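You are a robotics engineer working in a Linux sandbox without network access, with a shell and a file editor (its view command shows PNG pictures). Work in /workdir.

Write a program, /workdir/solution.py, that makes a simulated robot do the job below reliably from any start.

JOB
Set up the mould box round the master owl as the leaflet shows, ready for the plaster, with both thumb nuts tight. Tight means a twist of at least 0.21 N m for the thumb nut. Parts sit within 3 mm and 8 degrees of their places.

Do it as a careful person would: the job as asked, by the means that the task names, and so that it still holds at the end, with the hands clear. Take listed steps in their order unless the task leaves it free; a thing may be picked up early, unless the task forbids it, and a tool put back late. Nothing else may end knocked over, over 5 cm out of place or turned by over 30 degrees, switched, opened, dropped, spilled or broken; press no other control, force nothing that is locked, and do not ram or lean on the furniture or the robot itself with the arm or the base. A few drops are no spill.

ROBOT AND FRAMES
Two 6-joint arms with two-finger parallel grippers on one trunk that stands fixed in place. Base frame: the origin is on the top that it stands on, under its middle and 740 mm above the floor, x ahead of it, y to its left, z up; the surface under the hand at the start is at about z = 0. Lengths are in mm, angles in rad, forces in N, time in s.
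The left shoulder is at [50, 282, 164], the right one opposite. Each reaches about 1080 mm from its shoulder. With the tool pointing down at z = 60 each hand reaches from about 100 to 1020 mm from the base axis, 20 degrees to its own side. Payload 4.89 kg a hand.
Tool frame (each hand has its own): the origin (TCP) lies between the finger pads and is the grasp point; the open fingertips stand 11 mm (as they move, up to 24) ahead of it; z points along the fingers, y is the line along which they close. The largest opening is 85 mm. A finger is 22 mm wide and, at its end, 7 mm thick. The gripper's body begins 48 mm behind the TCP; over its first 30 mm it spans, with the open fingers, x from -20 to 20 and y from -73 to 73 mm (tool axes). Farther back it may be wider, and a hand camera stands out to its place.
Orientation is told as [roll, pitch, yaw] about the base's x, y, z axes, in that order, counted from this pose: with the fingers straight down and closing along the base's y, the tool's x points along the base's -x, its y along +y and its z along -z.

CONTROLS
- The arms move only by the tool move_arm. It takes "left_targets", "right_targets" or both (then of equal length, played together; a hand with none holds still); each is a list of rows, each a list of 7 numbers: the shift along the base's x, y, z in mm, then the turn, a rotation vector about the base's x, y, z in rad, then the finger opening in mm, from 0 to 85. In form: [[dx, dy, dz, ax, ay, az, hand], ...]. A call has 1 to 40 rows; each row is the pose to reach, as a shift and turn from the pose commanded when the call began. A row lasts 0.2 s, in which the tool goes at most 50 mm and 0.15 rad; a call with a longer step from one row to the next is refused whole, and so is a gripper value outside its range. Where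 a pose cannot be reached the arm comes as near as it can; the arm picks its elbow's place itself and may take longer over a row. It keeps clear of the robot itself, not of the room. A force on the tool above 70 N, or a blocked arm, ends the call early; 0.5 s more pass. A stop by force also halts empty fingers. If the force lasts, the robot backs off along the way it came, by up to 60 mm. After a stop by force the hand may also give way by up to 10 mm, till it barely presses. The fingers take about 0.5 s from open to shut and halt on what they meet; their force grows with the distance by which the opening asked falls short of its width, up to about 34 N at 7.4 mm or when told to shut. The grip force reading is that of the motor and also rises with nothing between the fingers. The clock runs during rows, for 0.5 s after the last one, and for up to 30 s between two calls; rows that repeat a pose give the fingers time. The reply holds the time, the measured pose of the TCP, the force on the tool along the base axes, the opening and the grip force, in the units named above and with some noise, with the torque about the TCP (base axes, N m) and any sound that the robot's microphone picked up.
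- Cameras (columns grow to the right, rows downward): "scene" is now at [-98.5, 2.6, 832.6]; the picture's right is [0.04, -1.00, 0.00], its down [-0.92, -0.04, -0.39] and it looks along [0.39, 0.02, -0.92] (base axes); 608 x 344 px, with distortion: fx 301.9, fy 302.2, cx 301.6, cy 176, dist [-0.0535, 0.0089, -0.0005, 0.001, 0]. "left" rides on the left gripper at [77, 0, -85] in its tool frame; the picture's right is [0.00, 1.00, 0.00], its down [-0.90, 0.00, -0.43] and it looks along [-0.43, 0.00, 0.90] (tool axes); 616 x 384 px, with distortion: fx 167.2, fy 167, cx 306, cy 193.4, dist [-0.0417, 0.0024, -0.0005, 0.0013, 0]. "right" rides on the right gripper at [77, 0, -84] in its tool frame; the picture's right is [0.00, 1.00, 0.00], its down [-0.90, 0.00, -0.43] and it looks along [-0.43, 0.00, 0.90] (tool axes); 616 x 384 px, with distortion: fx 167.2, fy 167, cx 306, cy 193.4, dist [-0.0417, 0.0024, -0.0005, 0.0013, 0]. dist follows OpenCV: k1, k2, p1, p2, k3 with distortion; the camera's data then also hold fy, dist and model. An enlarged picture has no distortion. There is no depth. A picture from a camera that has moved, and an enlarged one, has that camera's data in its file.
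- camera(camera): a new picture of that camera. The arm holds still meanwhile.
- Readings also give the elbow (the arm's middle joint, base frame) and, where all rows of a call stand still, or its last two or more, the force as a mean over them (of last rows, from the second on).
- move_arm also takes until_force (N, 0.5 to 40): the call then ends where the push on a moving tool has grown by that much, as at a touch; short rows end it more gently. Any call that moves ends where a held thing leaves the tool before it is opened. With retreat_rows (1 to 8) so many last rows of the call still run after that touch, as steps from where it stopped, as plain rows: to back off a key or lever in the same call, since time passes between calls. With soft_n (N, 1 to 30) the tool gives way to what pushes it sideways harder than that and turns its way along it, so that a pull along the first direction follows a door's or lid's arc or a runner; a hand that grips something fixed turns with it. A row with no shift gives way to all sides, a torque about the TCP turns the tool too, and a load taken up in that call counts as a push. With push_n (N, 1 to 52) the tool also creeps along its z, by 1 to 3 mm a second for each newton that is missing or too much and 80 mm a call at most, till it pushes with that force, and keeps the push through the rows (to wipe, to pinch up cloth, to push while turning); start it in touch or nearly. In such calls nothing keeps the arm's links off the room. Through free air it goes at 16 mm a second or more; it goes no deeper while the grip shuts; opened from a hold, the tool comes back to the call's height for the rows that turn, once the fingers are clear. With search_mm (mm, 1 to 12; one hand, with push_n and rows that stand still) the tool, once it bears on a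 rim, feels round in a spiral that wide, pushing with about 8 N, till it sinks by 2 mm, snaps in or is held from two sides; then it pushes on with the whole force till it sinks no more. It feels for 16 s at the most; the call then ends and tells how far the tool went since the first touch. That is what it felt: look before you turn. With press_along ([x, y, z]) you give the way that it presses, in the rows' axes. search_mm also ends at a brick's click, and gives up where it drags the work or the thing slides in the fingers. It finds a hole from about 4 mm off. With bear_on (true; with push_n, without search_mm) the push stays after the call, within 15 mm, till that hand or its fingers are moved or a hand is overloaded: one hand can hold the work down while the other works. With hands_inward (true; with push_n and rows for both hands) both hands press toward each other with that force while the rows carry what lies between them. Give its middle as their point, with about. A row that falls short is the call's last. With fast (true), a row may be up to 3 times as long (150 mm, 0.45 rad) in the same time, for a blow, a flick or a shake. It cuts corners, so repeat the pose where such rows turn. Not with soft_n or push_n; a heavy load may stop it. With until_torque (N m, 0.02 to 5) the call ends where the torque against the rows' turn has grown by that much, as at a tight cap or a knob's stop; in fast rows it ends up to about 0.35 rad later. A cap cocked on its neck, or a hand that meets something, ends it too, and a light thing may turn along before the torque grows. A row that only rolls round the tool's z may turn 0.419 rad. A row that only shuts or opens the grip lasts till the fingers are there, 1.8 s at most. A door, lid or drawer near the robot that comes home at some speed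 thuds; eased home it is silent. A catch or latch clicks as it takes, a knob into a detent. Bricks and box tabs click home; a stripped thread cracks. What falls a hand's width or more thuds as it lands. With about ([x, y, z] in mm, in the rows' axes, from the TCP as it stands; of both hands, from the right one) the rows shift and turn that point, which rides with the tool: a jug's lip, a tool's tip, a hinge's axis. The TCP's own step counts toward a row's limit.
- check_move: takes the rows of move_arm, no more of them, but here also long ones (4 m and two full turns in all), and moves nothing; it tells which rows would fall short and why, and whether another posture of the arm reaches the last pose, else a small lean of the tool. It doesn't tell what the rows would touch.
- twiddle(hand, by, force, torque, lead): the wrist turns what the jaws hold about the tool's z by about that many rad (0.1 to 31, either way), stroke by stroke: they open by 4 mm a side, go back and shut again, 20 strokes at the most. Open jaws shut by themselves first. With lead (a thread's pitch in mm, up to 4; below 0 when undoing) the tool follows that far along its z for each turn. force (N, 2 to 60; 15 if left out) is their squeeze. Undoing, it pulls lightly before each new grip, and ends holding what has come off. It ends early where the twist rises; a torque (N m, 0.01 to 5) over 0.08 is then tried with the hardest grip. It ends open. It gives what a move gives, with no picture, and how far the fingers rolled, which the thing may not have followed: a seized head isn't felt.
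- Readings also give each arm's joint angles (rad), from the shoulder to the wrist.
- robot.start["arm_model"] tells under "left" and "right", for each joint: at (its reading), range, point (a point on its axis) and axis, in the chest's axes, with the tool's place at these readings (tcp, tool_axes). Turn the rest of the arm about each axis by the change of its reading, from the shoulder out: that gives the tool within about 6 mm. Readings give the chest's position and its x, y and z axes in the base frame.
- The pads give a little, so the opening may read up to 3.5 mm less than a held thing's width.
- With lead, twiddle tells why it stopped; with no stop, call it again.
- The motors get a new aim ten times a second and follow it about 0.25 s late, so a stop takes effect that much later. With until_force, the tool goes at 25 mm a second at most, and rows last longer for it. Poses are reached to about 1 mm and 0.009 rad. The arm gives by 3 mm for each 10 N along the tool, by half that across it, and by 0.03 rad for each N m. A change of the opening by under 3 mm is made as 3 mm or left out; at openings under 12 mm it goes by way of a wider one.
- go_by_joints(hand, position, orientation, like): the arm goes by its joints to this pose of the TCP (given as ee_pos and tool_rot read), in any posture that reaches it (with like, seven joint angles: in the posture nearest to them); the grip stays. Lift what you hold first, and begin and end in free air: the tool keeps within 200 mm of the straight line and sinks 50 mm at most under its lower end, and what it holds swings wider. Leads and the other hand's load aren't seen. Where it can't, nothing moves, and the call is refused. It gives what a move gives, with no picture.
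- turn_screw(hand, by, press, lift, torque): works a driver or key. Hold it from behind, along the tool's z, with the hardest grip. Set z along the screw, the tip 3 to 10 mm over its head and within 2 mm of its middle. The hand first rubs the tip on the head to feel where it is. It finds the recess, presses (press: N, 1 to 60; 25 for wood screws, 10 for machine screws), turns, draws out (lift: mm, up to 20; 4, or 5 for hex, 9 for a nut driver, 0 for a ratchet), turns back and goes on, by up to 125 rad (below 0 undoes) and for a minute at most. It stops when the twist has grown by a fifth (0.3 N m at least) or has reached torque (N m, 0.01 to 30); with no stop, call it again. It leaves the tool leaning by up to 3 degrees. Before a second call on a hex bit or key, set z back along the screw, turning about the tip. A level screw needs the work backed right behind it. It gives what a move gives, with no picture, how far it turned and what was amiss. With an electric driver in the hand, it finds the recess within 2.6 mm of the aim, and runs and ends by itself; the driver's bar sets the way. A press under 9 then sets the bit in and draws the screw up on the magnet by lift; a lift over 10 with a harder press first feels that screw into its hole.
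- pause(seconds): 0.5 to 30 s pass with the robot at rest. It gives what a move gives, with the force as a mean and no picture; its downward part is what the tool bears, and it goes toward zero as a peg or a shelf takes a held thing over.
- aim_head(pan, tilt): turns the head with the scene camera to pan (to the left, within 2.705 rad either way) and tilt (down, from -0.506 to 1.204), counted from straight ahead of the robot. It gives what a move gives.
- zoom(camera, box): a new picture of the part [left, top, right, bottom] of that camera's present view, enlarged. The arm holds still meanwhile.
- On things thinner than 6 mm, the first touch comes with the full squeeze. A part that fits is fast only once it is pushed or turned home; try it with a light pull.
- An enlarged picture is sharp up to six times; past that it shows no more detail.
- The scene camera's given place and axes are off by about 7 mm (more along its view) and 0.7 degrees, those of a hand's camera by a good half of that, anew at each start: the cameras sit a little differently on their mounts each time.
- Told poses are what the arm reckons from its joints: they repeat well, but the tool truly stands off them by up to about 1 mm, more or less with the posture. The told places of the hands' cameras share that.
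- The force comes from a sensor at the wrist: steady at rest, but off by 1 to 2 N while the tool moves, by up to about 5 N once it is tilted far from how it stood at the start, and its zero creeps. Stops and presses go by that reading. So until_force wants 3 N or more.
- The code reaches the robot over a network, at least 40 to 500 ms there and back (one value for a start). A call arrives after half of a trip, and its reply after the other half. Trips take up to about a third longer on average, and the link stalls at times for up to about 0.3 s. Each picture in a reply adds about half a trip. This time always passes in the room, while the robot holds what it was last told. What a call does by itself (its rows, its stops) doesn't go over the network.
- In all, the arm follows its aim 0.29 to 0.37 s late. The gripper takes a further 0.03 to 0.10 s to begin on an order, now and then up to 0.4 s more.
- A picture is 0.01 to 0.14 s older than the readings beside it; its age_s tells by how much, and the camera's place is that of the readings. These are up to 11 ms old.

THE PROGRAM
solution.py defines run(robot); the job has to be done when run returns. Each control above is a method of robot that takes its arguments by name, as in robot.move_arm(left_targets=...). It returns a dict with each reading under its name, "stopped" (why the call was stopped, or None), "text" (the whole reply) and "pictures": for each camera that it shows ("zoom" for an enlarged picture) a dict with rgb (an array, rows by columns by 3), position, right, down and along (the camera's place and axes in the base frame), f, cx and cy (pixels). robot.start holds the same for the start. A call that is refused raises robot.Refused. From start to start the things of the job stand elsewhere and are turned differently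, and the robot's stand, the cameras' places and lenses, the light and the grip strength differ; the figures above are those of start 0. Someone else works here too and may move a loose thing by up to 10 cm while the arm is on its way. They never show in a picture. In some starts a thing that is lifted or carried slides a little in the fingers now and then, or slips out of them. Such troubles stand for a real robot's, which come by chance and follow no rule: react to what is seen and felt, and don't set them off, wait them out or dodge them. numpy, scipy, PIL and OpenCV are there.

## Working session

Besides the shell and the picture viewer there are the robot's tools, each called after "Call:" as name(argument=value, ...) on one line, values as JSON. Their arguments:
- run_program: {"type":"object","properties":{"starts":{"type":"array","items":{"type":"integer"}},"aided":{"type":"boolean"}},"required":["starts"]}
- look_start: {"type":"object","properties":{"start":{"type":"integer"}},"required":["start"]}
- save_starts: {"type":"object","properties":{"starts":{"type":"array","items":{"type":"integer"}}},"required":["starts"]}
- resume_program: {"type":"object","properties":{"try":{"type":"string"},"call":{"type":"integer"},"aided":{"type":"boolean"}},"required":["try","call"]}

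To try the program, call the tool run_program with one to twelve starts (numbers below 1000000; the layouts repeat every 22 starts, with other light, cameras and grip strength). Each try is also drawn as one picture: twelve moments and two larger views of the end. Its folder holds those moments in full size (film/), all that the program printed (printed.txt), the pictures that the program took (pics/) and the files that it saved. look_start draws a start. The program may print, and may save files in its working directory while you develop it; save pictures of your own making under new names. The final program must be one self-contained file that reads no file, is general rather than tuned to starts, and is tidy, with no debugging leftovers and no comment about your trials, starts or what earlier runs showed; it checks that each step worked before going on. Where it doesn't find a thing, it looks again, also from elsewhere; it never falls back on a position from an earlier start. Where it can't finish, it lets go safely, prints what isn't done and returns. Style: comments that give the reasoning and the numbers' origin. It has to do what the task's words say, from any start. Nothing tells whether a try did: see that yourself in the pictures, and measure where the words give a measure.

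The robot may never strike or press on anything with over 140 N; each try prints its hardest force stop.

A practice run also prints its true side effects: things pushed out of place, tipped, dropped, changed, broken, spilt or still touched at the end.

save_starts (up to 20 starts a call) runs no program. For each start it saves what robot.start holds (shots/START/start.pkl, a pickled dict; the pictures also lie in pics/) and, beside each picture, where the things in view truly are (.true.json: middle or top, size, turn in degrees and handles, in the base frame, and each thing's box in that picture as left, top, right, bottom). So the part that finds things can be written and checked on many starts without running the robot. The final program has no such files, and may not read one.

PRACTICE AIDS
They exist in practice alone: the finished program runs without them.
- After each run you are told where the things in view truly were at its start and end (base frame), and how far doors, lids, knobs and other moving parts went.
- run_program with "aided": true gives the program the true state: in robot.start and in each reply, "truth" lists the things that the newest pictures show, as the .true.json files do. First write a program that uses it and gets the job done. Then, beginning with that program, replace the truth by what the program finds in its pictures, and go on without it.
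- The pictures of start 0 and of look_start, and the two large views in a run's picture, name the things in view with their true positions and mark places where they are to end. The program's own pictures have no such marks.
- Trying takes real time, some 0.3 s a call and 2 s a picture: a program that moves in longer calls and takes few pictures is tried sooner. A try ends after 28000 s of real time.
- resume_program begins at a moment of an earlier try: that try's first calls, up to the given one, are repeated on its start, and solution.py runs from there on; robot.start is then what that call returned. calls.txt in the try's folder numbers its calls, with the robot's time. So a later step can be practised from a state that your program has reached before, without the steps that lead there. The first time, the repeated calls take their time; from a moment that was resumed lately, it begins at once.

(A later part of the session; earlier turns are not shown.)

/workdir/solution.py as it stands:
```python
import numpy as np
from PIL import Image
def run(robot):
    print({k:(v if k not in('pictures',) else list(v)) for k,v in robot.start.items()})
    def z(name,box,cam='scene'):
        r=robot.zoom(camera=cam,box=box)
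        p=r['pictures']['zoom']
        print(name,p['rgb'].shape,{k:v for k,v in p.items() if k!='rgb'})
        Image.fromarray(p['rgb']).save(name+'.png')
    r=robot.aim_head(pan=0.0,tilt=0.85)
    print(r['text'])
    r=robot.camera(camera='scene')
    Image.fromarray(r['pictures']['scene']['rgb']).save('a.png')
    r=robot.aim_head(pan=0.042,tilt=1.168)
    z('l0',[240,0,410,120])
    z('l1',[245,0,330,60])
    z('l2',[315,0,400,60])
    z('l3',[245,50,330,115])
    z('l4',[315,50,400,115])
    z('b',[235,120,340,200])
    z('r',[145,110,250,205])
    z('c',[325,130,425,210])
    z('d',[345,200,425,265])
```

View /tmp/S0.png

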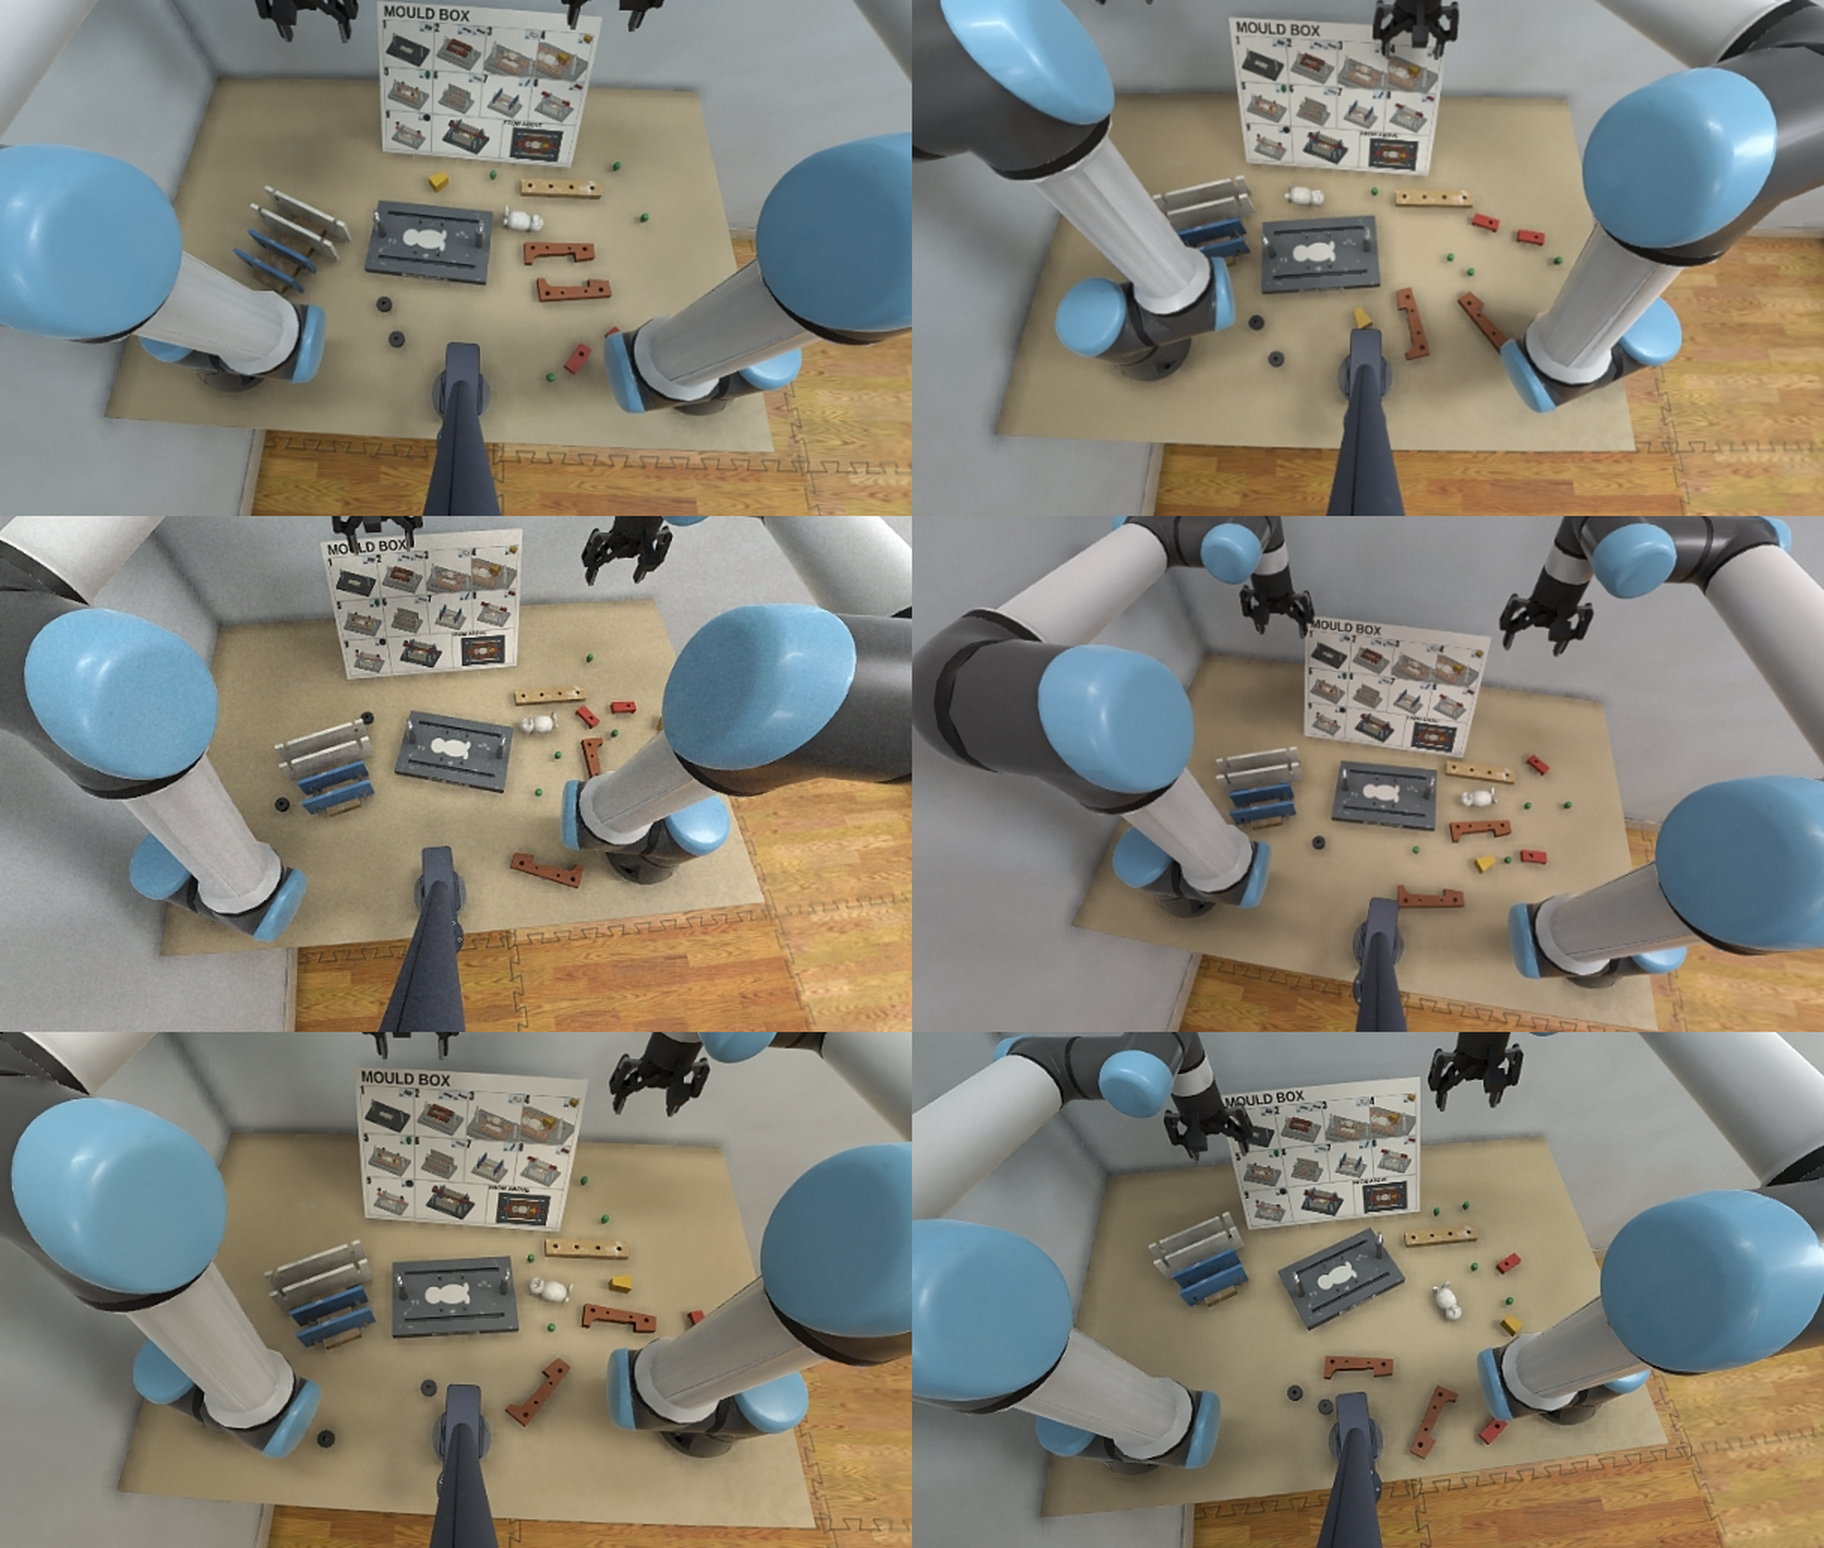

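View /tmp/S1.png

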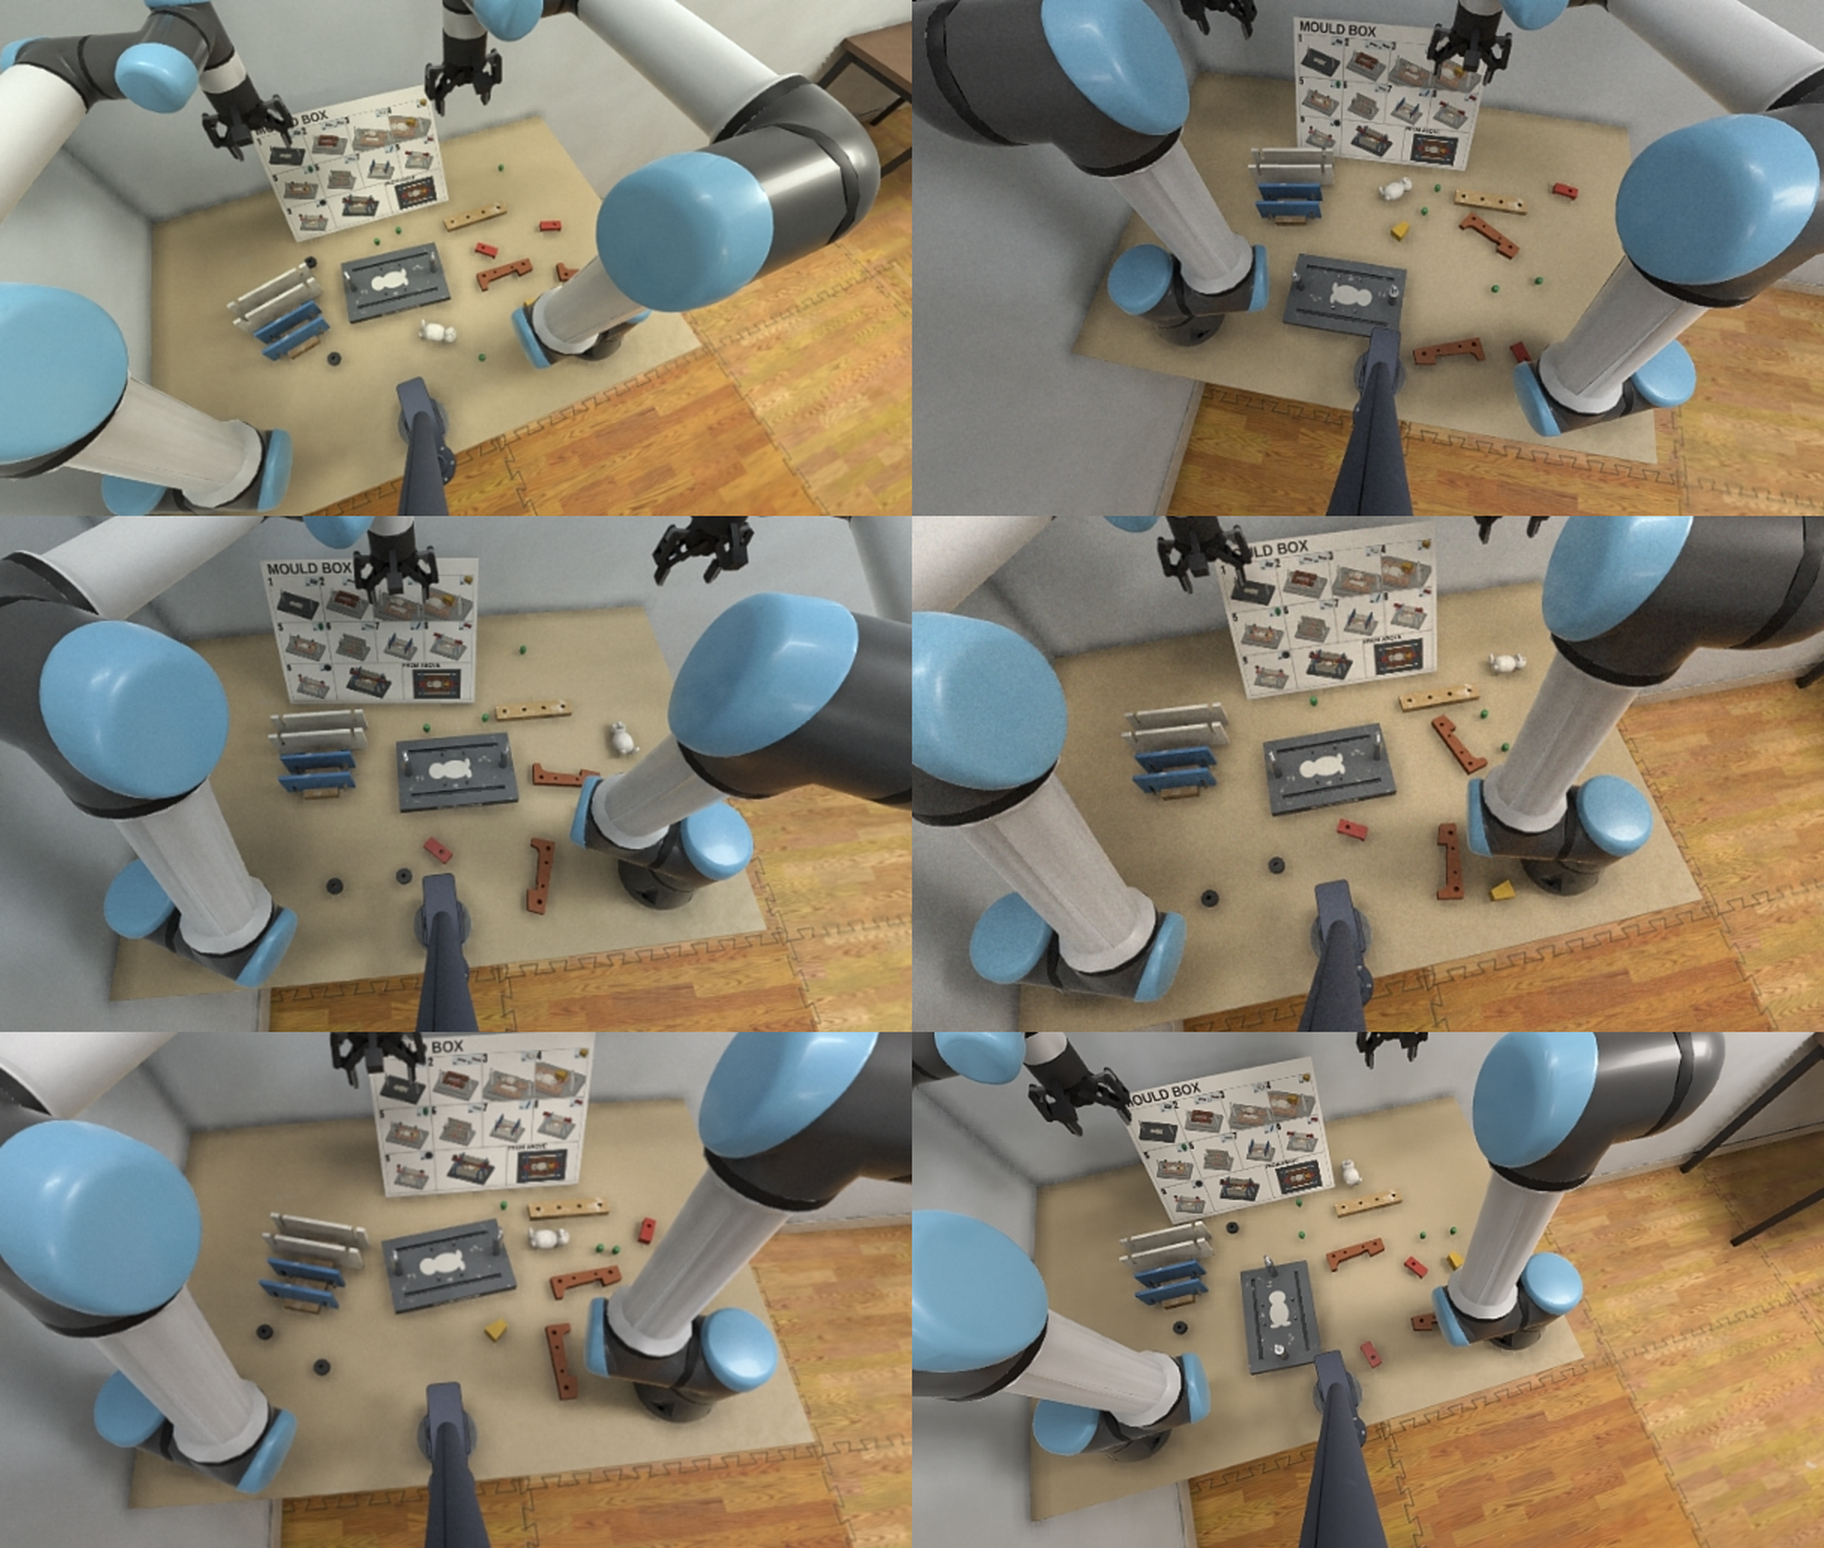

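```bash
cd /workdir; python3 -c "
import json,glob
for s in range(12):
    seen={}
    for f in glob.glob(f'shots/{s}/pics/*.true.json'):
        for t in json.load(open(f))['things']:
            seen[(t['name'],tuple(t['centre']))]=t
    print(s,len(seen),' '.join(f\"{k[0].split()[-1] if 'board' not in k[0] else k[0].split()[0]}({k[1][0]:.0f},{k[1][1]:.0f},{t['yaw']:.0f})\" for k,t in sorted(seen.items())))
"; cat runs/001_start0/calls.txt; pip list 2>/dev/null | head -40; free -g
```

```text
0 16 claw(77,-210,-37) claw(112,-291,42) half(216,-210,-83) half(285,-185,-89) long(295,342,-115) long(337,322,-115) owl(355,-113,82) base(301,74,-94) plug(445,65,127) stud(40,-158,-24) stud(376,-366,93) stud(467,-50,-55) stud(502,-321,-68) short(212,380,-115) short(253,361,-115) nut(98,123,-179)
1 16 claw(300,-349,-99) claw(334,-255,-110) half(110,-84,14) half(116,-242,36) long(327,341,-74) long(372,353,-74) owl(389,139,80) base(253,99,-85) plug(116,10,-150) stud(217,-213,127) stud(246,-399,30) stud(405,-13,44) short(239,315,-74) short(283,328,-74) nut(34,171,21) nut(104,216,-66)
2 16 claw(376,-372,-149) claw(395,-464,-92) half(38,-216,67) half(247,-370,-179) long(300,219,-75) long(344,231,-75) owl(362,-250,-90) base(312,-56,-106) plug(343,-551,-39) stud(281,-283,160) stud(325,-424,-20) stud(544,-415,170) short(211,195,-75) short(255,207,-75) nut(215,324,-31) nut(415,142,-109)
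3 16 claw(238,-319,92) claw(488,-342,49) half(117,-96,-80) half(283,-200,-79) long(321,330,-70) long(364,346,-70) owl(363,-187,-77) base(340,30,-87) plug(205,-210,123) stud(212,-56,43) stud(221,-260,94) stud(364,-310,152) stud(381,-407,175) short(235,298,-70) short(278,314,-70) nut(195,163,110)
4 16 claw(231,-453,-170) half(95,-136,-38) half(232,-296,-99) long(269,279,-65) long(311,298,-65) owl(292,-161,-108) base(271,27,-84) plug(311,-304,-91) stud(212,-163,-89) stud(362,-128,-143) stud(466,-289,25) stud(567,-253,-155) short(186,240,-65) short(228,259,-65) nut(-12,237,-18) nut(86,63,47)
5 16 claw(-6,-261,-54) claw(350,-386,119) half(21,-153,149) half(143,-19,-99) long(440,308,-68) long(482,325,-68) owl(266,-226,16) base(359,-1,-67) plug(201,-350,-139) stud(255,-361,-179) stud(349,-304,119) stud(511,-248,36) stud(521,-323,-86) short(354,273,-68) short(397,291,-68) nut(74,53,-111)
6 16 claw(333,-280,48) claw(341,-468,-109) half(192,-488,-107) half(253,-298,-93) long(349,227,-76) long(393,237,-76) owl(170,-92,59) base(331,-37,-96) leaflet(624,-42,-92) stud(455,-27,-47) stud(468,-88,-59) stud(571,-429,39) short(259,205,-76) short(304,216,-76) nut(197,143,11) nut(458,147,-72)
7 16 claw(89,-279,-148) claw(505,-372,-100) half(67,-132,110) half(347,-196,-123) long(413,276,-80) long(458,284,-80) owl(434,30,133) base(151,96,91) leaflet(610,86,-88) plug(326,3,146) stud(258,-309,164) stud(386,-43,-89) stud(455,-66,123) short(322,260,-80) short(367,268,-80) block(442,-195,-90)
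8 16 board(366,222,-91) claw(142,-3,-135) half(75,-187,160) half(275,-285,-99) long(389,222,-91) long(435,221,-91) owl(347,-422,-176) base(306,-55,-90) leaflet(594,84,-95) stud(416,-3,-93) stud(430,-134,-157) stud(614,-251,-12) short(297,224,-91) short(343,223,-91) nut(92,195,137) nut(98,64,102)
9 16 claw(186,-54,59) half(93,-211,-11) half(326,-303,17) long(432,251,-95) long(478,247,-95) owl(496,-468,89) base(321,-32,-91) plug(16,-286,-84) stud(293,-391,-165) stud(369,-529,-129) stud(379,-374,116) stud(484,-29,25) short(341,258,-95) short(387,255,-95) nut(110,216,-12) nut(146,92,-75)
10 16 claw(373,-449,-26) half(116,-226,-178) half(268,-298,-84) long(368,230,-106) long(412,217,-106) owl(370,-239,91) base(330,-29,-82) leaflet(604,-121,-90) plug(185,-108,126) stud(332,-370,0) stud(339,-339,79) stud(459,-159,127) short(280,256,-106) short(324,243,-106) nut(143,217,0) nut(221,327,90)
11 16 claw(67,-90,-166) claw(237,-252,32) half(93,-268,85) half(308,-126,-87) long(409,298,-91) long(455,297,-91) owl(540,-173,-180) base(208,81,175) plug(227,-347,-161) stud(313,-295,45) stud(395,-12,-135) stud(487,-25,114) short(317,300,-91) short(363,299,-91) nut(240,303,-2) nut(464,149,-111)
1 1.3 s aim_head
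2 1.4 s camera
3 2.9 s aim_head
4 3.0 s zoom
5 3.2 s zoom
6 3.5 s zoom
7 3.8 s zoom
8 4.0 s zoom
9 4.3 s zoom
10 4.6 s zoom
11 4.8 s zoom
12 5.1 s zoom
               total        used        free      shared  buff/cache   available
Mem:               3           0           3           0           0           3
Swap:              0           0           0
```

```bash
mkdir -p /workdir/dev; cd /workdir/dev; cat > xlib.py <<'EOF'
import numpy as np, time, pickle
from scipy.spatial.transform import Rotation as Rot
from PIL import Image
R0=np.diag([-1.,1,-1])
def rot_of(rpy): return Rot.from_euler('xyz',rpy).as_matrix()@R0
class X:
    def __init__(s,robot):
        s.r=robot; s.last=robot.start; s.g={'left':85,'right':85}; s.n=0
    def pose(s,h): return np.array(s.last[h+'_ee_pos']),rot_of(s.last[h+'_tool_rot'])
    def rows(s,h,p,rpy,g=None,step=45):
        p0,Ra=s.pose(h); d=np.array(p,float)-p0
        rv=Rot.from_matrix(rot_of(rpy)@Ra.T).as_rotvec()
        n=int(max(1,np.ceil(np.linalg.norm(d)/step),np.ceil(np.linalg.norm(rv)/.14)))
        g=s.g[h] if g is None else g
        return [[*map(float,d*i/n),*map(float,rv*i/n),g] for i in range(1,n+1)]
    def go(s,h,p,rpy,g=None,step=45,**k):
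        rows=s.rows(h,p,rpy,g,step); s.g[h]=rows[-1][6]
        t=time.time()
        s.last=s.r.move_arm(**{h+'_targets':rows},**k)
        print('go',h,p,np.round(rpy,2),'->',s.last[h+'_ee_pos'],s.last[h+'_tool_rot'],s.last[h+'_joint angles'],'F',s.last[h+'_force'],s.last[h+'_grip_width'],s.last['stopped'],list(s.last.get('pictures',{})),'t',s.last['time'],round(time.time()-t,2))
        return s.last
    def save(s,name,p):
        Image.fromarray(p['rgb']).save(name+'.png')
        q={k:v for k,v in p.items() if k!='rgb'}; q['state']={k:v for k,v in s.last.items() if k not in('pictures','truth','text')}
        pickle.dump(q,open(name+'.pkl','wb'))
    def zoom(s,name,cam,box):
        t=time.time()
        p=s.r.zoom(camera=cam,box=[int(b) for b in box])['pictures']['zoom']; s.save(name,p); print('zoom',name,p['f'],round(time.time()-t,2)); return p
    def cam(s,name,cam):
        t=time.time()
        p=s.r.camera(camera=cam)['pictures'][cam]; s.save(name,p); print('cam',name,round(time.time()-t,2)); return p
EOF
cat > e1.py <<'EOF'
def run(robot):
    x=X(robot)
    r=x.go('right',[380,-100,250],[0,0,0])
    print(r['text'])
    x.go('right',[330,-100,250],[0,0,np.pi/2])
    x.go('right',[330,-100,250],[0,0,np.pi*.95])
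    x.cam('back','right')
    x.go('right',[330,-100,350],[0,-0.9,np.pi*.95])
    x.cam('back2','right')
    x.go('right',[330,-100,250],[0,0,np.pi/2])
    x.go('right',[330,-100,250],[0,0,0])
    for p,yaw in [([112,-291,10],0),([16,-286,10],0),([192,-488,10],0),([74,-20,10],0),([-12,237,10],0),([77,-210,10],1.5),([40,-158,10],0)]:
        for h in ('right','left'):
            rows=[x.rows(h,[p[0],p[1],250],[0,0,yaw])[-1],x.rows(h,p,[0,0,yaw])[-1]]
            t=time.time()
            r=robot.check_move(**{h+'_targets':rows})
            print(h,p,yaw,round(time.time()-t,2),{k:v for k,v in r.items()})
EOF
cat xlib.py e1.py > ../solution.py
```

```text
(no output)
```

Call:
run_program(starts=[0])

```text
start 0: the program ran to its end; ended at 18 s after 22 calls; force stops 0; side effects: none; picture: runs/003_start0/film.png
truly, at the start (base frame, mm): mould base middle [301.0, 74.0, 57.0], turned -94.0 degrees; long mould board middle [295.0, 342.0, 41.0], turned -115.0 degrees; short mould board middle [212.0, 380.0, 37.0], turned -115.0 degrees; long mould board middle [337.0, 322.0, 41.0], turned -115.0 degrees; short mould board middle [253.0, 361.0, 37.0], turned -115.0 degrees; clay bed half middle [216.0, -210.0, 8.0], turned -83.0 degrees; clay bed half middle [285.0, -185.0, 8.0], turned -89.0 degrees; master owl middle [355.0, -113.0, 19.0], turned 82.0 degrees; pouring plug middle [445.0, 65.0, 13.0], turned 127.0 degrees; register stud middle [40.0, -158.0, 12.0], turned -24.0 degrees; register stud middle [502.0, -321.0, 12.0], turned -68.0 degrees; register stud middle [376.0, -366.0, 12.0], turned 93.0 degrees; register stud middle [467.0, -50.0, 12.0], turned -55.0 degrees; clamp claw middle [112.0, -291.0, 9.0], turned 42.0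 degrees; clamp claw middle [77.0, -210.0, 9.0], turned -37.0 degrees; thumb nut middle [98.0, 123.0, 9.0], turned -179.0 degrees
truly, at the end (base frame, mm): mould base middle [301.0, 74.0, 57.0], turned -94.0 degrees; long mould board middle [295.0, 342.0, 41.0], turned -115.0 degrees; short mould board middle [212.0, 380.0, 37.0], turned -115.0 degrees; long mould board middle [337.0, 322.0, 41.0], turned -115.0 degrees; short mould board middle [253.0, 361.0, 37.0], turned -115.0 degrees; clay bed half middle [216.0, -210.0, 8.0], turned -83.0 degrees; clay bed half middle [285.0, -185.0, 8.0], turned -89.0 degrees; master owl middle [355.0, -113.0, 19.0], turned 82.0 degrees; pouring plug middle [445.0, 65.0, 13.0], turned 127.0 degrees; register stud middle [40.0, -158.0, 12.0], turned -24.0 degrees; register stud middle [502.0, -321.0, 12.0], turned -68.0 degrees; register stud middle [376.0, -366.0, 12.0], turned 93.0 degrees; register stud middle [467.0, -50.0, 12.0], turned -55.0 degrees; clamp claw middle [112.0, -291.0, 9.0], turned 42.0 degrees; clamp claw middle [77.0, -210.0, 9.0], turned -37.0 degrees; thumb nut middle [98.0, 123.0, 9.0], turned -179.0 degrees
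 turned by [0.192, 0.192, 0.0] rad about the base axes)", 'pictures': {}}
right [-12, 237, 10] 0 0.19 {'stopped': None, 'text': 'right hand would fall short: row 1, 2 (row 1: the arm would meet the other arm; short by 122.0 mm and 0.0 rad; no clear posture reaches the last pose from here; it does with the tool turned by [0.367, -0.367, 0.0] rad about the base axes)', 'right hand would fall short': 'row 1, 2 (row 1: the arm would meet the other arm; short by 122.0 mm and 0.0 rad; no clear posture reaches the last pose from here; it does with the tool turned by [0.367, -0.367, 0.0] rad about the base axes)', 'pictures': {}}
left [-12, 237, 10] 0 0.14 {'stopped': None, 'text': "left hand would fall short: row 2 (row 2: the arm would meet the robot's body; short by 165.0 mm and 0.0 rad; another posture of the arm reaches the last pose)", 'left hand would fall short': "row 2 (row 2: the arm would meet the robot's body; short by 165.0 mm and 0.0 rad; another posture of the arm reaches the last pose)", 'pictures': {}}
right [77, -210, 10] 1.5 0.14 {'stopped': None, 'text': "right hand would fall short: row 2 (row 2: the arm would meet the robot's body; short by 54.0 mm and 0.0 rad; another posture of the arm reaches the last pose)", 'right hand would fall short': "row 2 (row 2: the arm would meet the robot's body; short by 54.0 mm and 0.0 rad; another posture of the arm reaches the last pose)", 'pictures': {}}
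left [77, -210, 10] 1.5 0.19 {'stopped': None, 'text': 'left hand would fall short: row 1, 2 (row 1: the arm would meet the other arm; short by 146.0 mm and 0.349 rad; no clear posture reaches the last pose from here; it does with the tool turned by [-0.175, 0.192, 0.0] rad about the base axes)', 'left hand would fall short': 'row 1, 2 (row 1: the arm would meet the other arm; short by 146.0 mm and 0.349 rad; no clear posture reaches the last pose from here; it does with the tool turned by [-0.175, 0.192, 0.0] rad about the base axes)', 'pictures': {}}
right [40, -158, 10] 0 0.1 {'stopped': None, 'text': 'every row is in reach', 'every row is in reach': '', 'pictures': {}}
left [40, -158, 10] 0 0.15 {'stopped': None, 'text': 'left hand would fall short: row 2 (row 2: the arm would meet the other arm; short by 140.0 mm and 0.0 rad; another posture of the arm reaches the last pose)', 'left hand would fall short': 'row 2 (row 2: the arm would meet the other arm; short by 140.0 mm and 0.0 rad; another posture of the arm reaches the last pose)', 'pictures': {}}
```

```bash
cd /workdir/runs/002*; cat printed.txt; ls pics
```

```text
bash: cd: /workdir/runs/002*: No such file or directory
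cat: printed.txt: No such file or directory
```

```bash
cd /workdir/runs/003*; cut -c1-330 printed.txt; ls pics; python3 -c "
from PIL import Image
W=Image.new('RGB',(1232,384))
for i,n in enumerate(['back','back2']): W.paste(Image.open(n+'.png'),(i*616,0))
W.resize((1848,576),Image.LANCZOS).save('/tmp/a.png')"
```

```text
go right [380, -100, 250] [0 0 0] -> [379.6, -99.7, 250.6] [-0.002, -0.002, 0.0] [0.487, -0.113, 0.0, 1.927, 1.813, 1.573, 0.487] F [-0.5, -0.1, -0.2] 85.3 None [] t 1.7 0.98
time: 1.7
left_ee_pos: [501.0, 254.0, 336.0]
left_tool_rot: [0.0, -0.002, 0.002]
left_force: [-0.2, -0.3, 0.0]
left_ft_torque: [0.05, -0.02, 0.0]
left_grip_width: 85.3
left_gripper_force: 0.0
left_joint angles: [0.072, -0.096, 0.0, 1.689, 1.595, 1.571, 0.073]
left_elbow: [19.1, 416.1, 587.1]
right_ee_pos: [379.6, -99.7, 250.6]
right_tool_rot: [-0.002, -0.002, 0.0]
right_force: [-0.5, -0.1, -0.2]
right_ft_torque: [0.02, -0.07, 0.0]
right_grip_width: 85.3
right_gripper_force: 0.1
right_joint angles: [0.487, -0.113, 0.0, 1.927, 1.813, 1.573, 0.487]
right_elbow: [13.9, -436.2, 586.1]
right joints allow a turn about the tool's z of: [2.443, -3.491]
chest position: [-0.2, 0.0, 164.0]
chest axes: [[1.0, 0.0, 0.0], [0.0, 1.0, 0.0], [0.0, 0.0, 1.0]]
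head pan, tilt: [0.042, 1.168]
go right [330, -100, 250] [0.   0.   1.57] -> [330.1, -100.4, 249.2] [0.002, 0.003, 1.576] [0.545, -0.199, 0.0, 2.0, 1.796, 1.573, -1.03] F [-0.2, 0.3, 0.4] 85.3 None [] t 4.9 1.6
go right [330, -100, 250] [0.   0.   2.98] -> [330.3, -99.5, 249.9] [-0.002, 0.0, 2.983] [0.545, -0.202, 0.0, 2.0, 1.799, 1.569, -2.44] F [-0.3, -0.2, 0.1] 85.3 None [] t 7.8 1.48
cam back 0.8
go right [330, -100, 350] [ 0.   -0.9   2.98] -> [330.5, -100.3, 350.5] [0.003, -0.899, 2.98] [0.316, 0.157, 0.0, 1.435, 0.75, 1.208, -2.831] F [-0.3, 3.1, -0.8] 85.3 None [] t 10.2 1.16
cam back2 0.69
go right [330, -100, 250] [0.   0.   1.57] -> [329.4, -99.8, 250.1] [0.003, 0.0, 1.567] [0.545, -0.202, 0.0, 1.998, 1.796, 1.569, -1.023] F [-0.8, -0.5, 0.7] 85.3 None [] t 13.7 1.76
go right [330, -100, 250] [0 0 0] -> [330.2, -100.4, 249.7] [0.0, -0.002, 0.0] [0.543, -0.202, 0.0, 2.002, 1.799, 1.571, 0.543] F [-0.6, 0.1, 0.0] 85.3 None [] t 16.8 1.86
right [112, -291, 10] 0 0.23 {'stopped': None, 'text': "right hand would fall short: row 2 (row 2: the arm would meet the robot's body; short by 235.0 mm and 0.0 rad; no clear posture reaches the last pose from here)", 'right hand would fall short': "row 2 (row 2: the arm would meet the robot's body; short by 235.0 mm and 0.0 ra
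left [112, -291, 10] 0 0.26 {'stopped': None, 'text': 'left hand would fall short: row 1, 2 (row 1: the arm would meet the other arm; short by 330.0 mm and 0.0 rad; no clear posture reaches the last pose from here)', 'left hand would fall short': 'row 1, 2 (row 1: the arm would meet the other arm; short by 330.0 mm and 0.0 rad; 
right [16, -286, 10] 0 0.19 {'stopped': None, 'text': "right hand would fall short: row 1, 2 (row 1: the arm would meet the robot's body; short by 7.0 mm and 0.0 rad; no clear posture reaches the last pose from here)", 'right hand would fall short': "row 1, 2 (row 1: the arm would meet the robot's body; short by 7.0 mm and 0.0 r
left [16, -286, 10] 0 0.24 {'stopped': None, 'text': 'left hand would fall short: row 1, 2 (row 1: the arm would meet the other arm; short by 262.0 mm and 0.0 rad; no clear posture reaches the last pose from here)', 'left hand would fall short': 'row 1, 2 (row 1: the arm would meet the other arm; short by 262.0 mm and 0.0 rad; n
right [192, -488, 10] 0 0.19 {'stopped': None, 'text': "right hand would fall short: row 1, 2 (row 1: the arm would meet the robot's body; short by 111.0 mm and 0.0 rad; no clear posture reaches the last pose from here; it does with the tool turned by [0.0, 0.262, 0.0] rad about the base axes)", 'right hand would fall short': "r
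left [192, -488, 10] 0 0.28 {'stopped': None, 'text': 'left hand would fall short: row 1, 2 (row 1: the arm would meet the other arm; short by 492.0 mm and 0.0 rad; no clear posture reaches the last pose from here)', 'left hand would fall short': 'row 1, 2 (row 1: the arm would meet the other arm; short by 492.0 mm and 0.0 rad; 
right [74, -20, 10] 0 0.14 {'stopped': None, 'text': "right hand would fall short: row 2 (row 2: the arm would meet the robot's body; short by 155.0 mm and 0.0 rad; no clear posture reaches the last pose from here; it does with the tool turned by [0.192, 0.192, 0.0] rad about the base axes)", 'right hand would fall short': "row 
left [74, -20, 10] 0 0.14 {'stopped': None, 'text': "left hand would fall short: row 2 (row 2: the arm would meet the robot's body; short by 159.0 mm and 0.0 rad; no clear posture reaches the last pose from here; it does with the tool turned by [0.192, 0.192, 0.0] rad about the base axes)", 'left hand would fall short': "row 2 (
right [-12, 237, 10] 0 0.19 {'stopped': None, 'text': 'right hand would fall short: row 1, 2 (row 1: the arm would meet the other arm; short by 122.0 mm and 0.0 rad; no clear posture reaches the last pose from here; it does with the tool turned by [0.367, -0.367, 0.0] rad about the base axes)', 'right hand would fall short': 'ro
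left [-12, 237, 10] 0 0.14 {'stopped': None, 'text': "left hand would fall short: row 2 (row 2: the arm would meet the robot's body; short by 165.0 mm and 0.0 rad; another posture of the arm reaches the last pose)", 'left hand would fall short': "row 2 (row 2: the arm would meet the robot's body; short by 165.0 mm and 0.0 rad; a
right [77, -210, 10] 1.5 0.14 {'stopped': None, 'text': "right hand would fall short: row 2 (row 2: the arm would meet the robot's body; short by 54.0 mm and 0.0 rad; another posture of the arm reaches the last pose)", 'right hand would fall short': "row 2 (row 2: the arm would meet the robot's body; short by 54.0 mm and 0.0 rad
left [77, -210, 10] 1.5 0.19 {'stopped': None, 'text': 'left hand would fall short: row 1, 2 (row 1: the arm would meet the other arm; short by 146.0 mm and 0.349 rad; no clear posture reaches the last pose from here; it does with the tool turned by [-0.175, 0.192, 0.0] rad about the base axes)', 'left hand would fall short': 'r
right [40, -158, 10] 0 0.1 {'stopped': None, 'text': 'every row is in reach', 'every row is in reach': '', 'pictures': {}}
left [40, -158, 10] 0 0.15 {'stopped': None, 'text': 'left hand would fall short: row 2 (row 2: the arm would meet the other arm; short by 140.0 mm and 0.0 rad; another posture of the arm reaches the last pose)', 'left hand would fall short': 'row 2 (row 2: the arm would meet the other arm; short by 140.0 mm and 0.0 rad; another
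000_left.json
000_left.png
000_right.json
000_right.png
000_scene.json
000_scene.png
005_right.json
005_right.png
007_right.json
007_right.png
```

View /tmp/a.png

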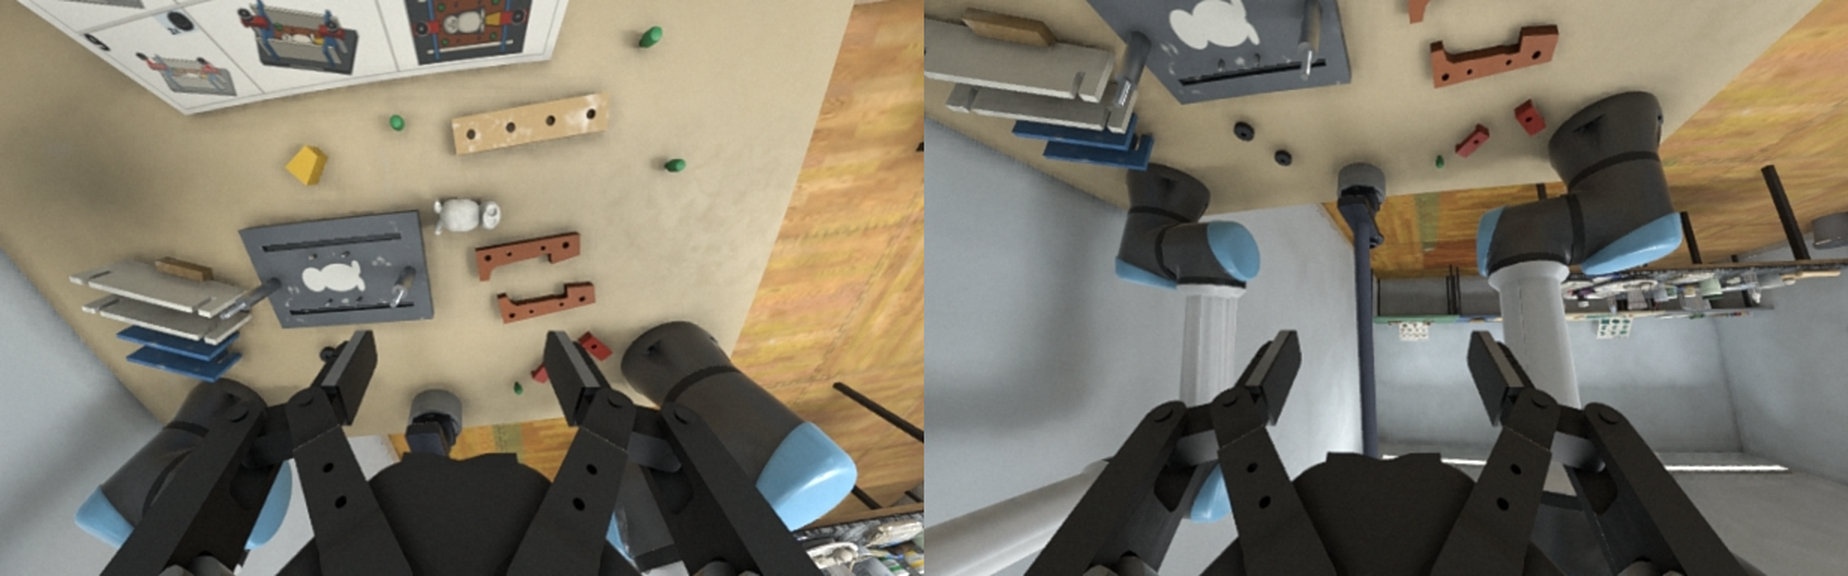

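```bash
cd /workdir/dev; cat >> xlib.py <<'EOF'
def proj(pic,P,dist=True):
    d=np.atleast_2d(np.array(P,float))-pic['position']
    z=d@pic['along']; a=d@pic['right']/z; b=d@pic['down']/z
    if 'dist' in pic and dist:
        k1,k2,p1,p2,k3=pic['dist']; r=a*a+b*b; s=1+k1*r+k2*r*r+k3*r**3
        a,b=a*s+2*p1*a*b+p2*(r+2*a*a),b*s+p1*(r+2*b*b)+2*p2*a*b
    return np.c_[a*pic['f']+pic['cx'],b*pic.get('fy',pic['f'])+pic['cy']]
def handcam(x,h):
    s=x.r.start; p=s['pictures'][h]; Rs=rot_of(s[h+'_tool_rot']); ps=np.array(s[h+'_ee_pos'])
    pp,R=x.pose(h); T=R@Rs.T
    q=dict(p); q['position']=pp+T@(np.array(p['position'])-ps)
    for k in('right','down','along'): q[k]=T@np.array(p[k])
    return q
def zoom_at(x,name,h,c,rad):
    cam=handcam(x,h)
    P=np.array(c,float)+np.array([[i,j,k] for i in(-1,1) for j in(-1,1) for k in(-1,1)])*rad
    uv=proj(cam,P); lo=np.maximum(uv.min(0),0); hi=np.minimum(uv.max(0),[616,384])
    return x.zoom(name,h,[lo[0],lo[1],hi[0],hi[1]])
def view(x,name,h,c,rad,yaw,z,back=0,pitch=0):
    # put the camera 'back' mm behind the point c (along the yaw direction)
    R=rot_of([0,pitch,yaw]); d=np.array([np.cos(yaw),np.sin(yaw),0])
    campos=np.array([c[0],c[1],z])-back*d
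    p=campos-R@np.array([77,0,-85])
    x.go(h,np.round(p,1),[0,pitch,yaw])
    return zoom_at(x,name,h,c,np.array(rad))
EOF
cat > e2.py <<'EOF'
def run(robot):
    x=X(robot); pi=np.pi
    x.go('left',[450,400,340],[0,0,0])
    B=[301,74,15]
    view(x,'base0','right',B,[85,125,5],0,300,20)
    zoom_at(x,'base0a','right',[305,134,15],np.array([75,60,5]))
    zoom_at(x,'base0b','right',[297,14,15],np.array([75,60,5]))
    view(x,'base1','right',B,[85,125,5],pi/2,300,40)
    zoom_at(x,'base1a','right',[305,134,15],np.array([75,60,5]))
    zoom_at(x,'base1b','right',[297,14,15],np.array([75,60,5]))
    view(x,'base2','right',[301,74,55],[85,125,55],0,230,230,-0.5)
    zoom_at(x,'base2a','right',[308,174,70],np.array([15,15,55]))
    zoom_at(x,'base2b','right',[301,74,20],np.array([45,35,10]))
    x.go('right',[300,-150,250],[0,0,0])
    view(x,'half0','right',[285,-185,16],[28,75,3],0,170,0)
    view(x,'half1','right',[216,-210,16],[28,75,3],0,170,0)
    view(x,'owl0','right',[355,-113,20],[28,45,3],0,190,0)
    x.go('right',[400,-113,250],[0,0,0])
    view(x,'owl1','right',[355,-113,20],[28,45,20],-pi/2+.3,110,-130,0.0) if 0 else None
    view(x,'stud0','right',[376,-366,12],[10,10,13],0,150,110,-0.3)
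    view(x,'stud1','right',[502,-321,12],[10,10,13],0,90,150,-0.8)
    x.go('right',[400,-200,250],[0,0,0])
    view(x,'plug0','right',[445,65,13],[25,25,13],0,240,0)
    x.go('right',[350,-100,250],[0,0,pi/2])
    view(x,'owl2','right',[355,-113,20],[28,45,20],pi/2,150,150,-.3)
    view(x,'plug1','right',[445,65,13],[25,25,13],pi/2,200,170,-.3)
    x.go('right',[300,-150,250],[0,0,pi*.9])
    view(x,'claw0','right',[77,-210,9],[30,30,9],pi*.9,160,160,-.3)
    zoom_at(x,'claw1','right',[112,-291,9],np.array([30,30,9]))
    zoom_at(x,'nut0','right',[98,123,9],np.array([18,18,9]))
    x.go('right',[300,-150,300],[0,0,pi/2])
    x.go('right',[400,-250,300],[0,0,0])
    x.go('left',[350,300,300],[0,0,0])
    view(x,'rack0','left',[275,350,40],[100,100,40],0.0,290,0)
    x.go('left',[400,300,300],[0,0,-pi/2])
    x.go('left',[400,300,300],[0,0,-pi*.9])
    view(x,'rack1','left',[337,322,40],[50,100,40],-pi*.9,200,160,-.3)
    x.go('left',[250,150,300],[0,0,-pi*.9])
    view(x,'nut1','left',[98,123,9],[18,18,9],-pi*.9,230,60,0)
EOF
cat xlib.py e2.py > ../solution.py
cat > mont.py <<'EOF'
import sys
from PIL import Image,ImageDraw
cols=int(sys.argv[1]); sc=float(sys.argv[2]); fs=sys.argv[3:]
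ims=[Image.open(f if f.endswith('.png') else f+'.png').convert('RGB') for f in fs]
w=max(i.width for i in ims);h=max(i.height for i in ims)
W=Image.new('RGB',(w*cols,h*((len(ims)+cols-1)//cols)))
for i,im in enumerate(ims):
    W.paste(im,((i%cols)*w,(i//cols)*h)); ImageDraw.Draw(W).text(((i%cols)*w+3,(i//cols)*h+3),fs[i].split('/')[-1],fill=(255,0,255))
W.resize((int(W.width*sc),int(W.height*sc)),Image.LANCZOS).save('/tmp/a.png')
EOF
```

```text
(no output)
```

Call:
run_program(starts=[0], aided=true)

```text
start 0: the program ran to its end; ended at 64 s after 50 calls; force stops 0; side effects: none; picture: runs/004_start0/film.png
truly, at the start (base frame, mm): mould base middle [301.0, 74.0, 57.0], turned -94.0 degrees; long mould board middle [295.0, 342.0, 41.0], turned -115.0 degrees; short mould board middle [212.0, 380.0, 37.0], turned -115.0 degrees; long mould board middle [337.0, 322.0, 41.0], turned -115.0 degrees; short mould board middle [253.0, 361.0, 37.0], turned -115.0 degrees; clay bed half middle [216.0, -210.0, 8.0], turned -83.0 degrees; clay bed half middle [285.0, -185.0, 8.0], turned -89.0 degrees; master owl middle [355.0, -113.0, 19.0], turned 82.0 degrees; pouring plug middle [445.0, 65.0, 13.0], turned 127.0 degrees; register stud middle [40.0, -158.0, 12.0], turned -24.0 degrees; register stud middle [502.0, -321.0, 12.0], turned -68.0 degrees; register stud middle [376.0, -366.0, 12.0], turned 93.0 degrees; register stud middle [467.0, -50.0, 12.0], turned -55.0 degrees; clamp claw middle [112.0, -291.0, 9.0], turned 42.0 degrees; clamp claw middle [77.0, -210.0, 9.0], turned -37.0 degrees; thumb nut middle [98.0, 123.0, 9.0], turned -179.0 degrees
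truly, at the end (base frame, mm): mould base middle [301.0, 74.0, 57.0], turned -94.0 degrees; long mould board middle [295.0, 342.0, 41.0], turned -115.0 degrees; short mould board middle [212.0, 380.0, 37.0], turned -115.0 degrees; long mould board middle [337.0, 322.0, 41.0], turned -115.0 degrees; short mould board middle [253.0, 361.0, 37.0], turned -115.0 degrees; clay bed half middle [216.0, -210.0, 8.0], turned -83.0 degrees; clay bed half middle [285.0, -185.0, 8.0], turned -89.0 degrees; master owl middle [381.0, -166.0, 19.0], turned 79.0 degrees; pouring plug middle [445.0, 65.0, 13.0], turned 127.0 degrees; register stud middle [40.0, -158.0, 12.0], turned -24.0 degrees; register stud middle [502.0, -321.0, 12.0], turned -68.0 degrees; register stud middle [376.0, -366.0, 12.0], turned 93.0 degrees; register stud middle [467.0, -50.0, 12.0], turned -55.0 degrees; clamp claw middle [112.0, -291.0, 9.0], turned 42.0 degrees; clamp claw middle [77.0, -210.0, 9.0], turned -37.0 degrees; thumb nut middle [98.0, 123.0, 9.0], turned -179.0 degrees
69] [0.162, -0.155, 0.0, 2.471, 2.358, 1.272, -1.401] F [-1.6, -0.6, -0.8] 85.3 None [] t 34.5 0.82
zoom owl2 842.2 0.49
go right [445.   -6.3 141.6] [ 0.   -0.3   1.57] -> [444.7, -6.1, 141.8] [-0.002, -0.3, 1.571] [0.464, 0.18, 0.0, 1.997, 2.314, 1.304, -1.087] F [-1.3, -0.8, -0.8] 85.3 None [] t 36.5 0.89
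zoom plug1 1780.1 0.51
go right [300, -150, 250] [0.   0.   2.83] -> [300.5, -149.8, 249.2] [-0.005, 0.002, 2.829] [0.461, -0.363, 0.0, 2.115, 1.756, 1.567, -2.368] F [-1.1, 0.0, 0.6] 85.3 None [] t 39.6 1.34
go right [ 135.3 -228.9  101.6] [ 0.   -0.3   2.83] -> [140.6, -226.8, 106.8] [0.002, -0.292, 2.827] [0.23, -0.752, 0.0, 2.609, 1.606, 1.422, -2.616] F [-0.4, 1.2, -0.1] 85.3 None [] t 41.6 1.05
zoom claw0 1335.1 0.57
zoom claw1 973.2 0.61
zoom nut0 2189.6 0.61
go right [300, -150, 300] [0.   0.   1.57] -> [300.5, -150.2, 299.9] [0.0, -0.004, 1.573] [0.461, -0.377, 0.0, 1.993, 1.616, 1.569, -1.112] F [-0.5, -0.2, -0.1] 85.3 None [] t 45.2 1.51
go right [400, -250, 300] [0 0 0] -> [399.9, -250.2, 300.1] [-0.002, 0.007, 0.0] [0.103, -0.321, 0.0, 1.955, 1.627, 1.571, 0.103] F [-0.9, 0.3, -0.4] 85.3 None [] t 48.4 1.9
go left [350, 300, 300] [0 0 0] -> [349.5, 300.3, 299.7] [0.002, -0.003, 0.002] [-0.049, -0.515, 0.0, 2.066, 1.555, 1.573, -0.045] F [0.5, 0.0, -0.5] 85.3 None [] t 49.9 0.84
go left [352. 350. 205.] [0. 0. 0.] -> [352.5, 349.5, 205.8] [-0.002, 0.007, -0.007] [-0.225, -0.522, 0.0, 2.309, 1.78, 1.571, -0.232] F [0.3, -0.2, 0.4] 85.3 None [] t 51.2 0.72
zoom rack0 308.1 0.8
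go left [400, 300, 300] [ 0.    0.   -1.57] -> [400.2, 299.9, 299.9] [-0.002, -0.002, -1.569] [-0.044, -0.377, 0.0, 1.991, 1.613, 1.569, -1.613] F [0.0, -0.1, 0.0] 85.3 None [] t 54.7 1.72
go left [400, 300, 300] [ 0.    0.   -2.83] -> [400.2, 299.9, 299.7] [-0.003, -0.002, -2.829] [-0.04, -0.375, 0.0, 1.991, 1.613, 1.574, -2.869] F [0.2, 0.0, 0.1] 85.3 None [] t 57.5 1.42
go left [395.3 340.9 141.6] [ 0.   -0.3  -2.83] -> [394.9, 341.0, 141.9] [0.004, -0.302, -2.824] [-0.199, -0.138, 0.0, 2.192, 1.756, 1.531, -3.026] F [0.3, -0.4, 1.0] 85.3 None [] t 59.0 1.14
zoom rack1 504.1 0.6
go left [250, 150, 300] [ 0.    0.   -2.83] -> [249.7, 149.8, 299.8] [0.002, 0.003, -2.831] [0.541, -0.466, 0.0, 2.042, 1.58, 1.573, -2.29] F [0.3, 0.1, 0.3] 85.3 None [] t 61.6 1.21
go left [ 81.8 117.7 145. ] [ 0.    0.   -2.83] -> [81.9, 118.5, 145.0] [-0.002, 0.006, -2.822] [1.044, -0.456, 0.0, 2.443, 1.988, 1.576, -1.778] F [0.0, -0.5, 0.5] 85.3 None [] t 63.5 0.97
zoom nut1 1728.6 0.72
```

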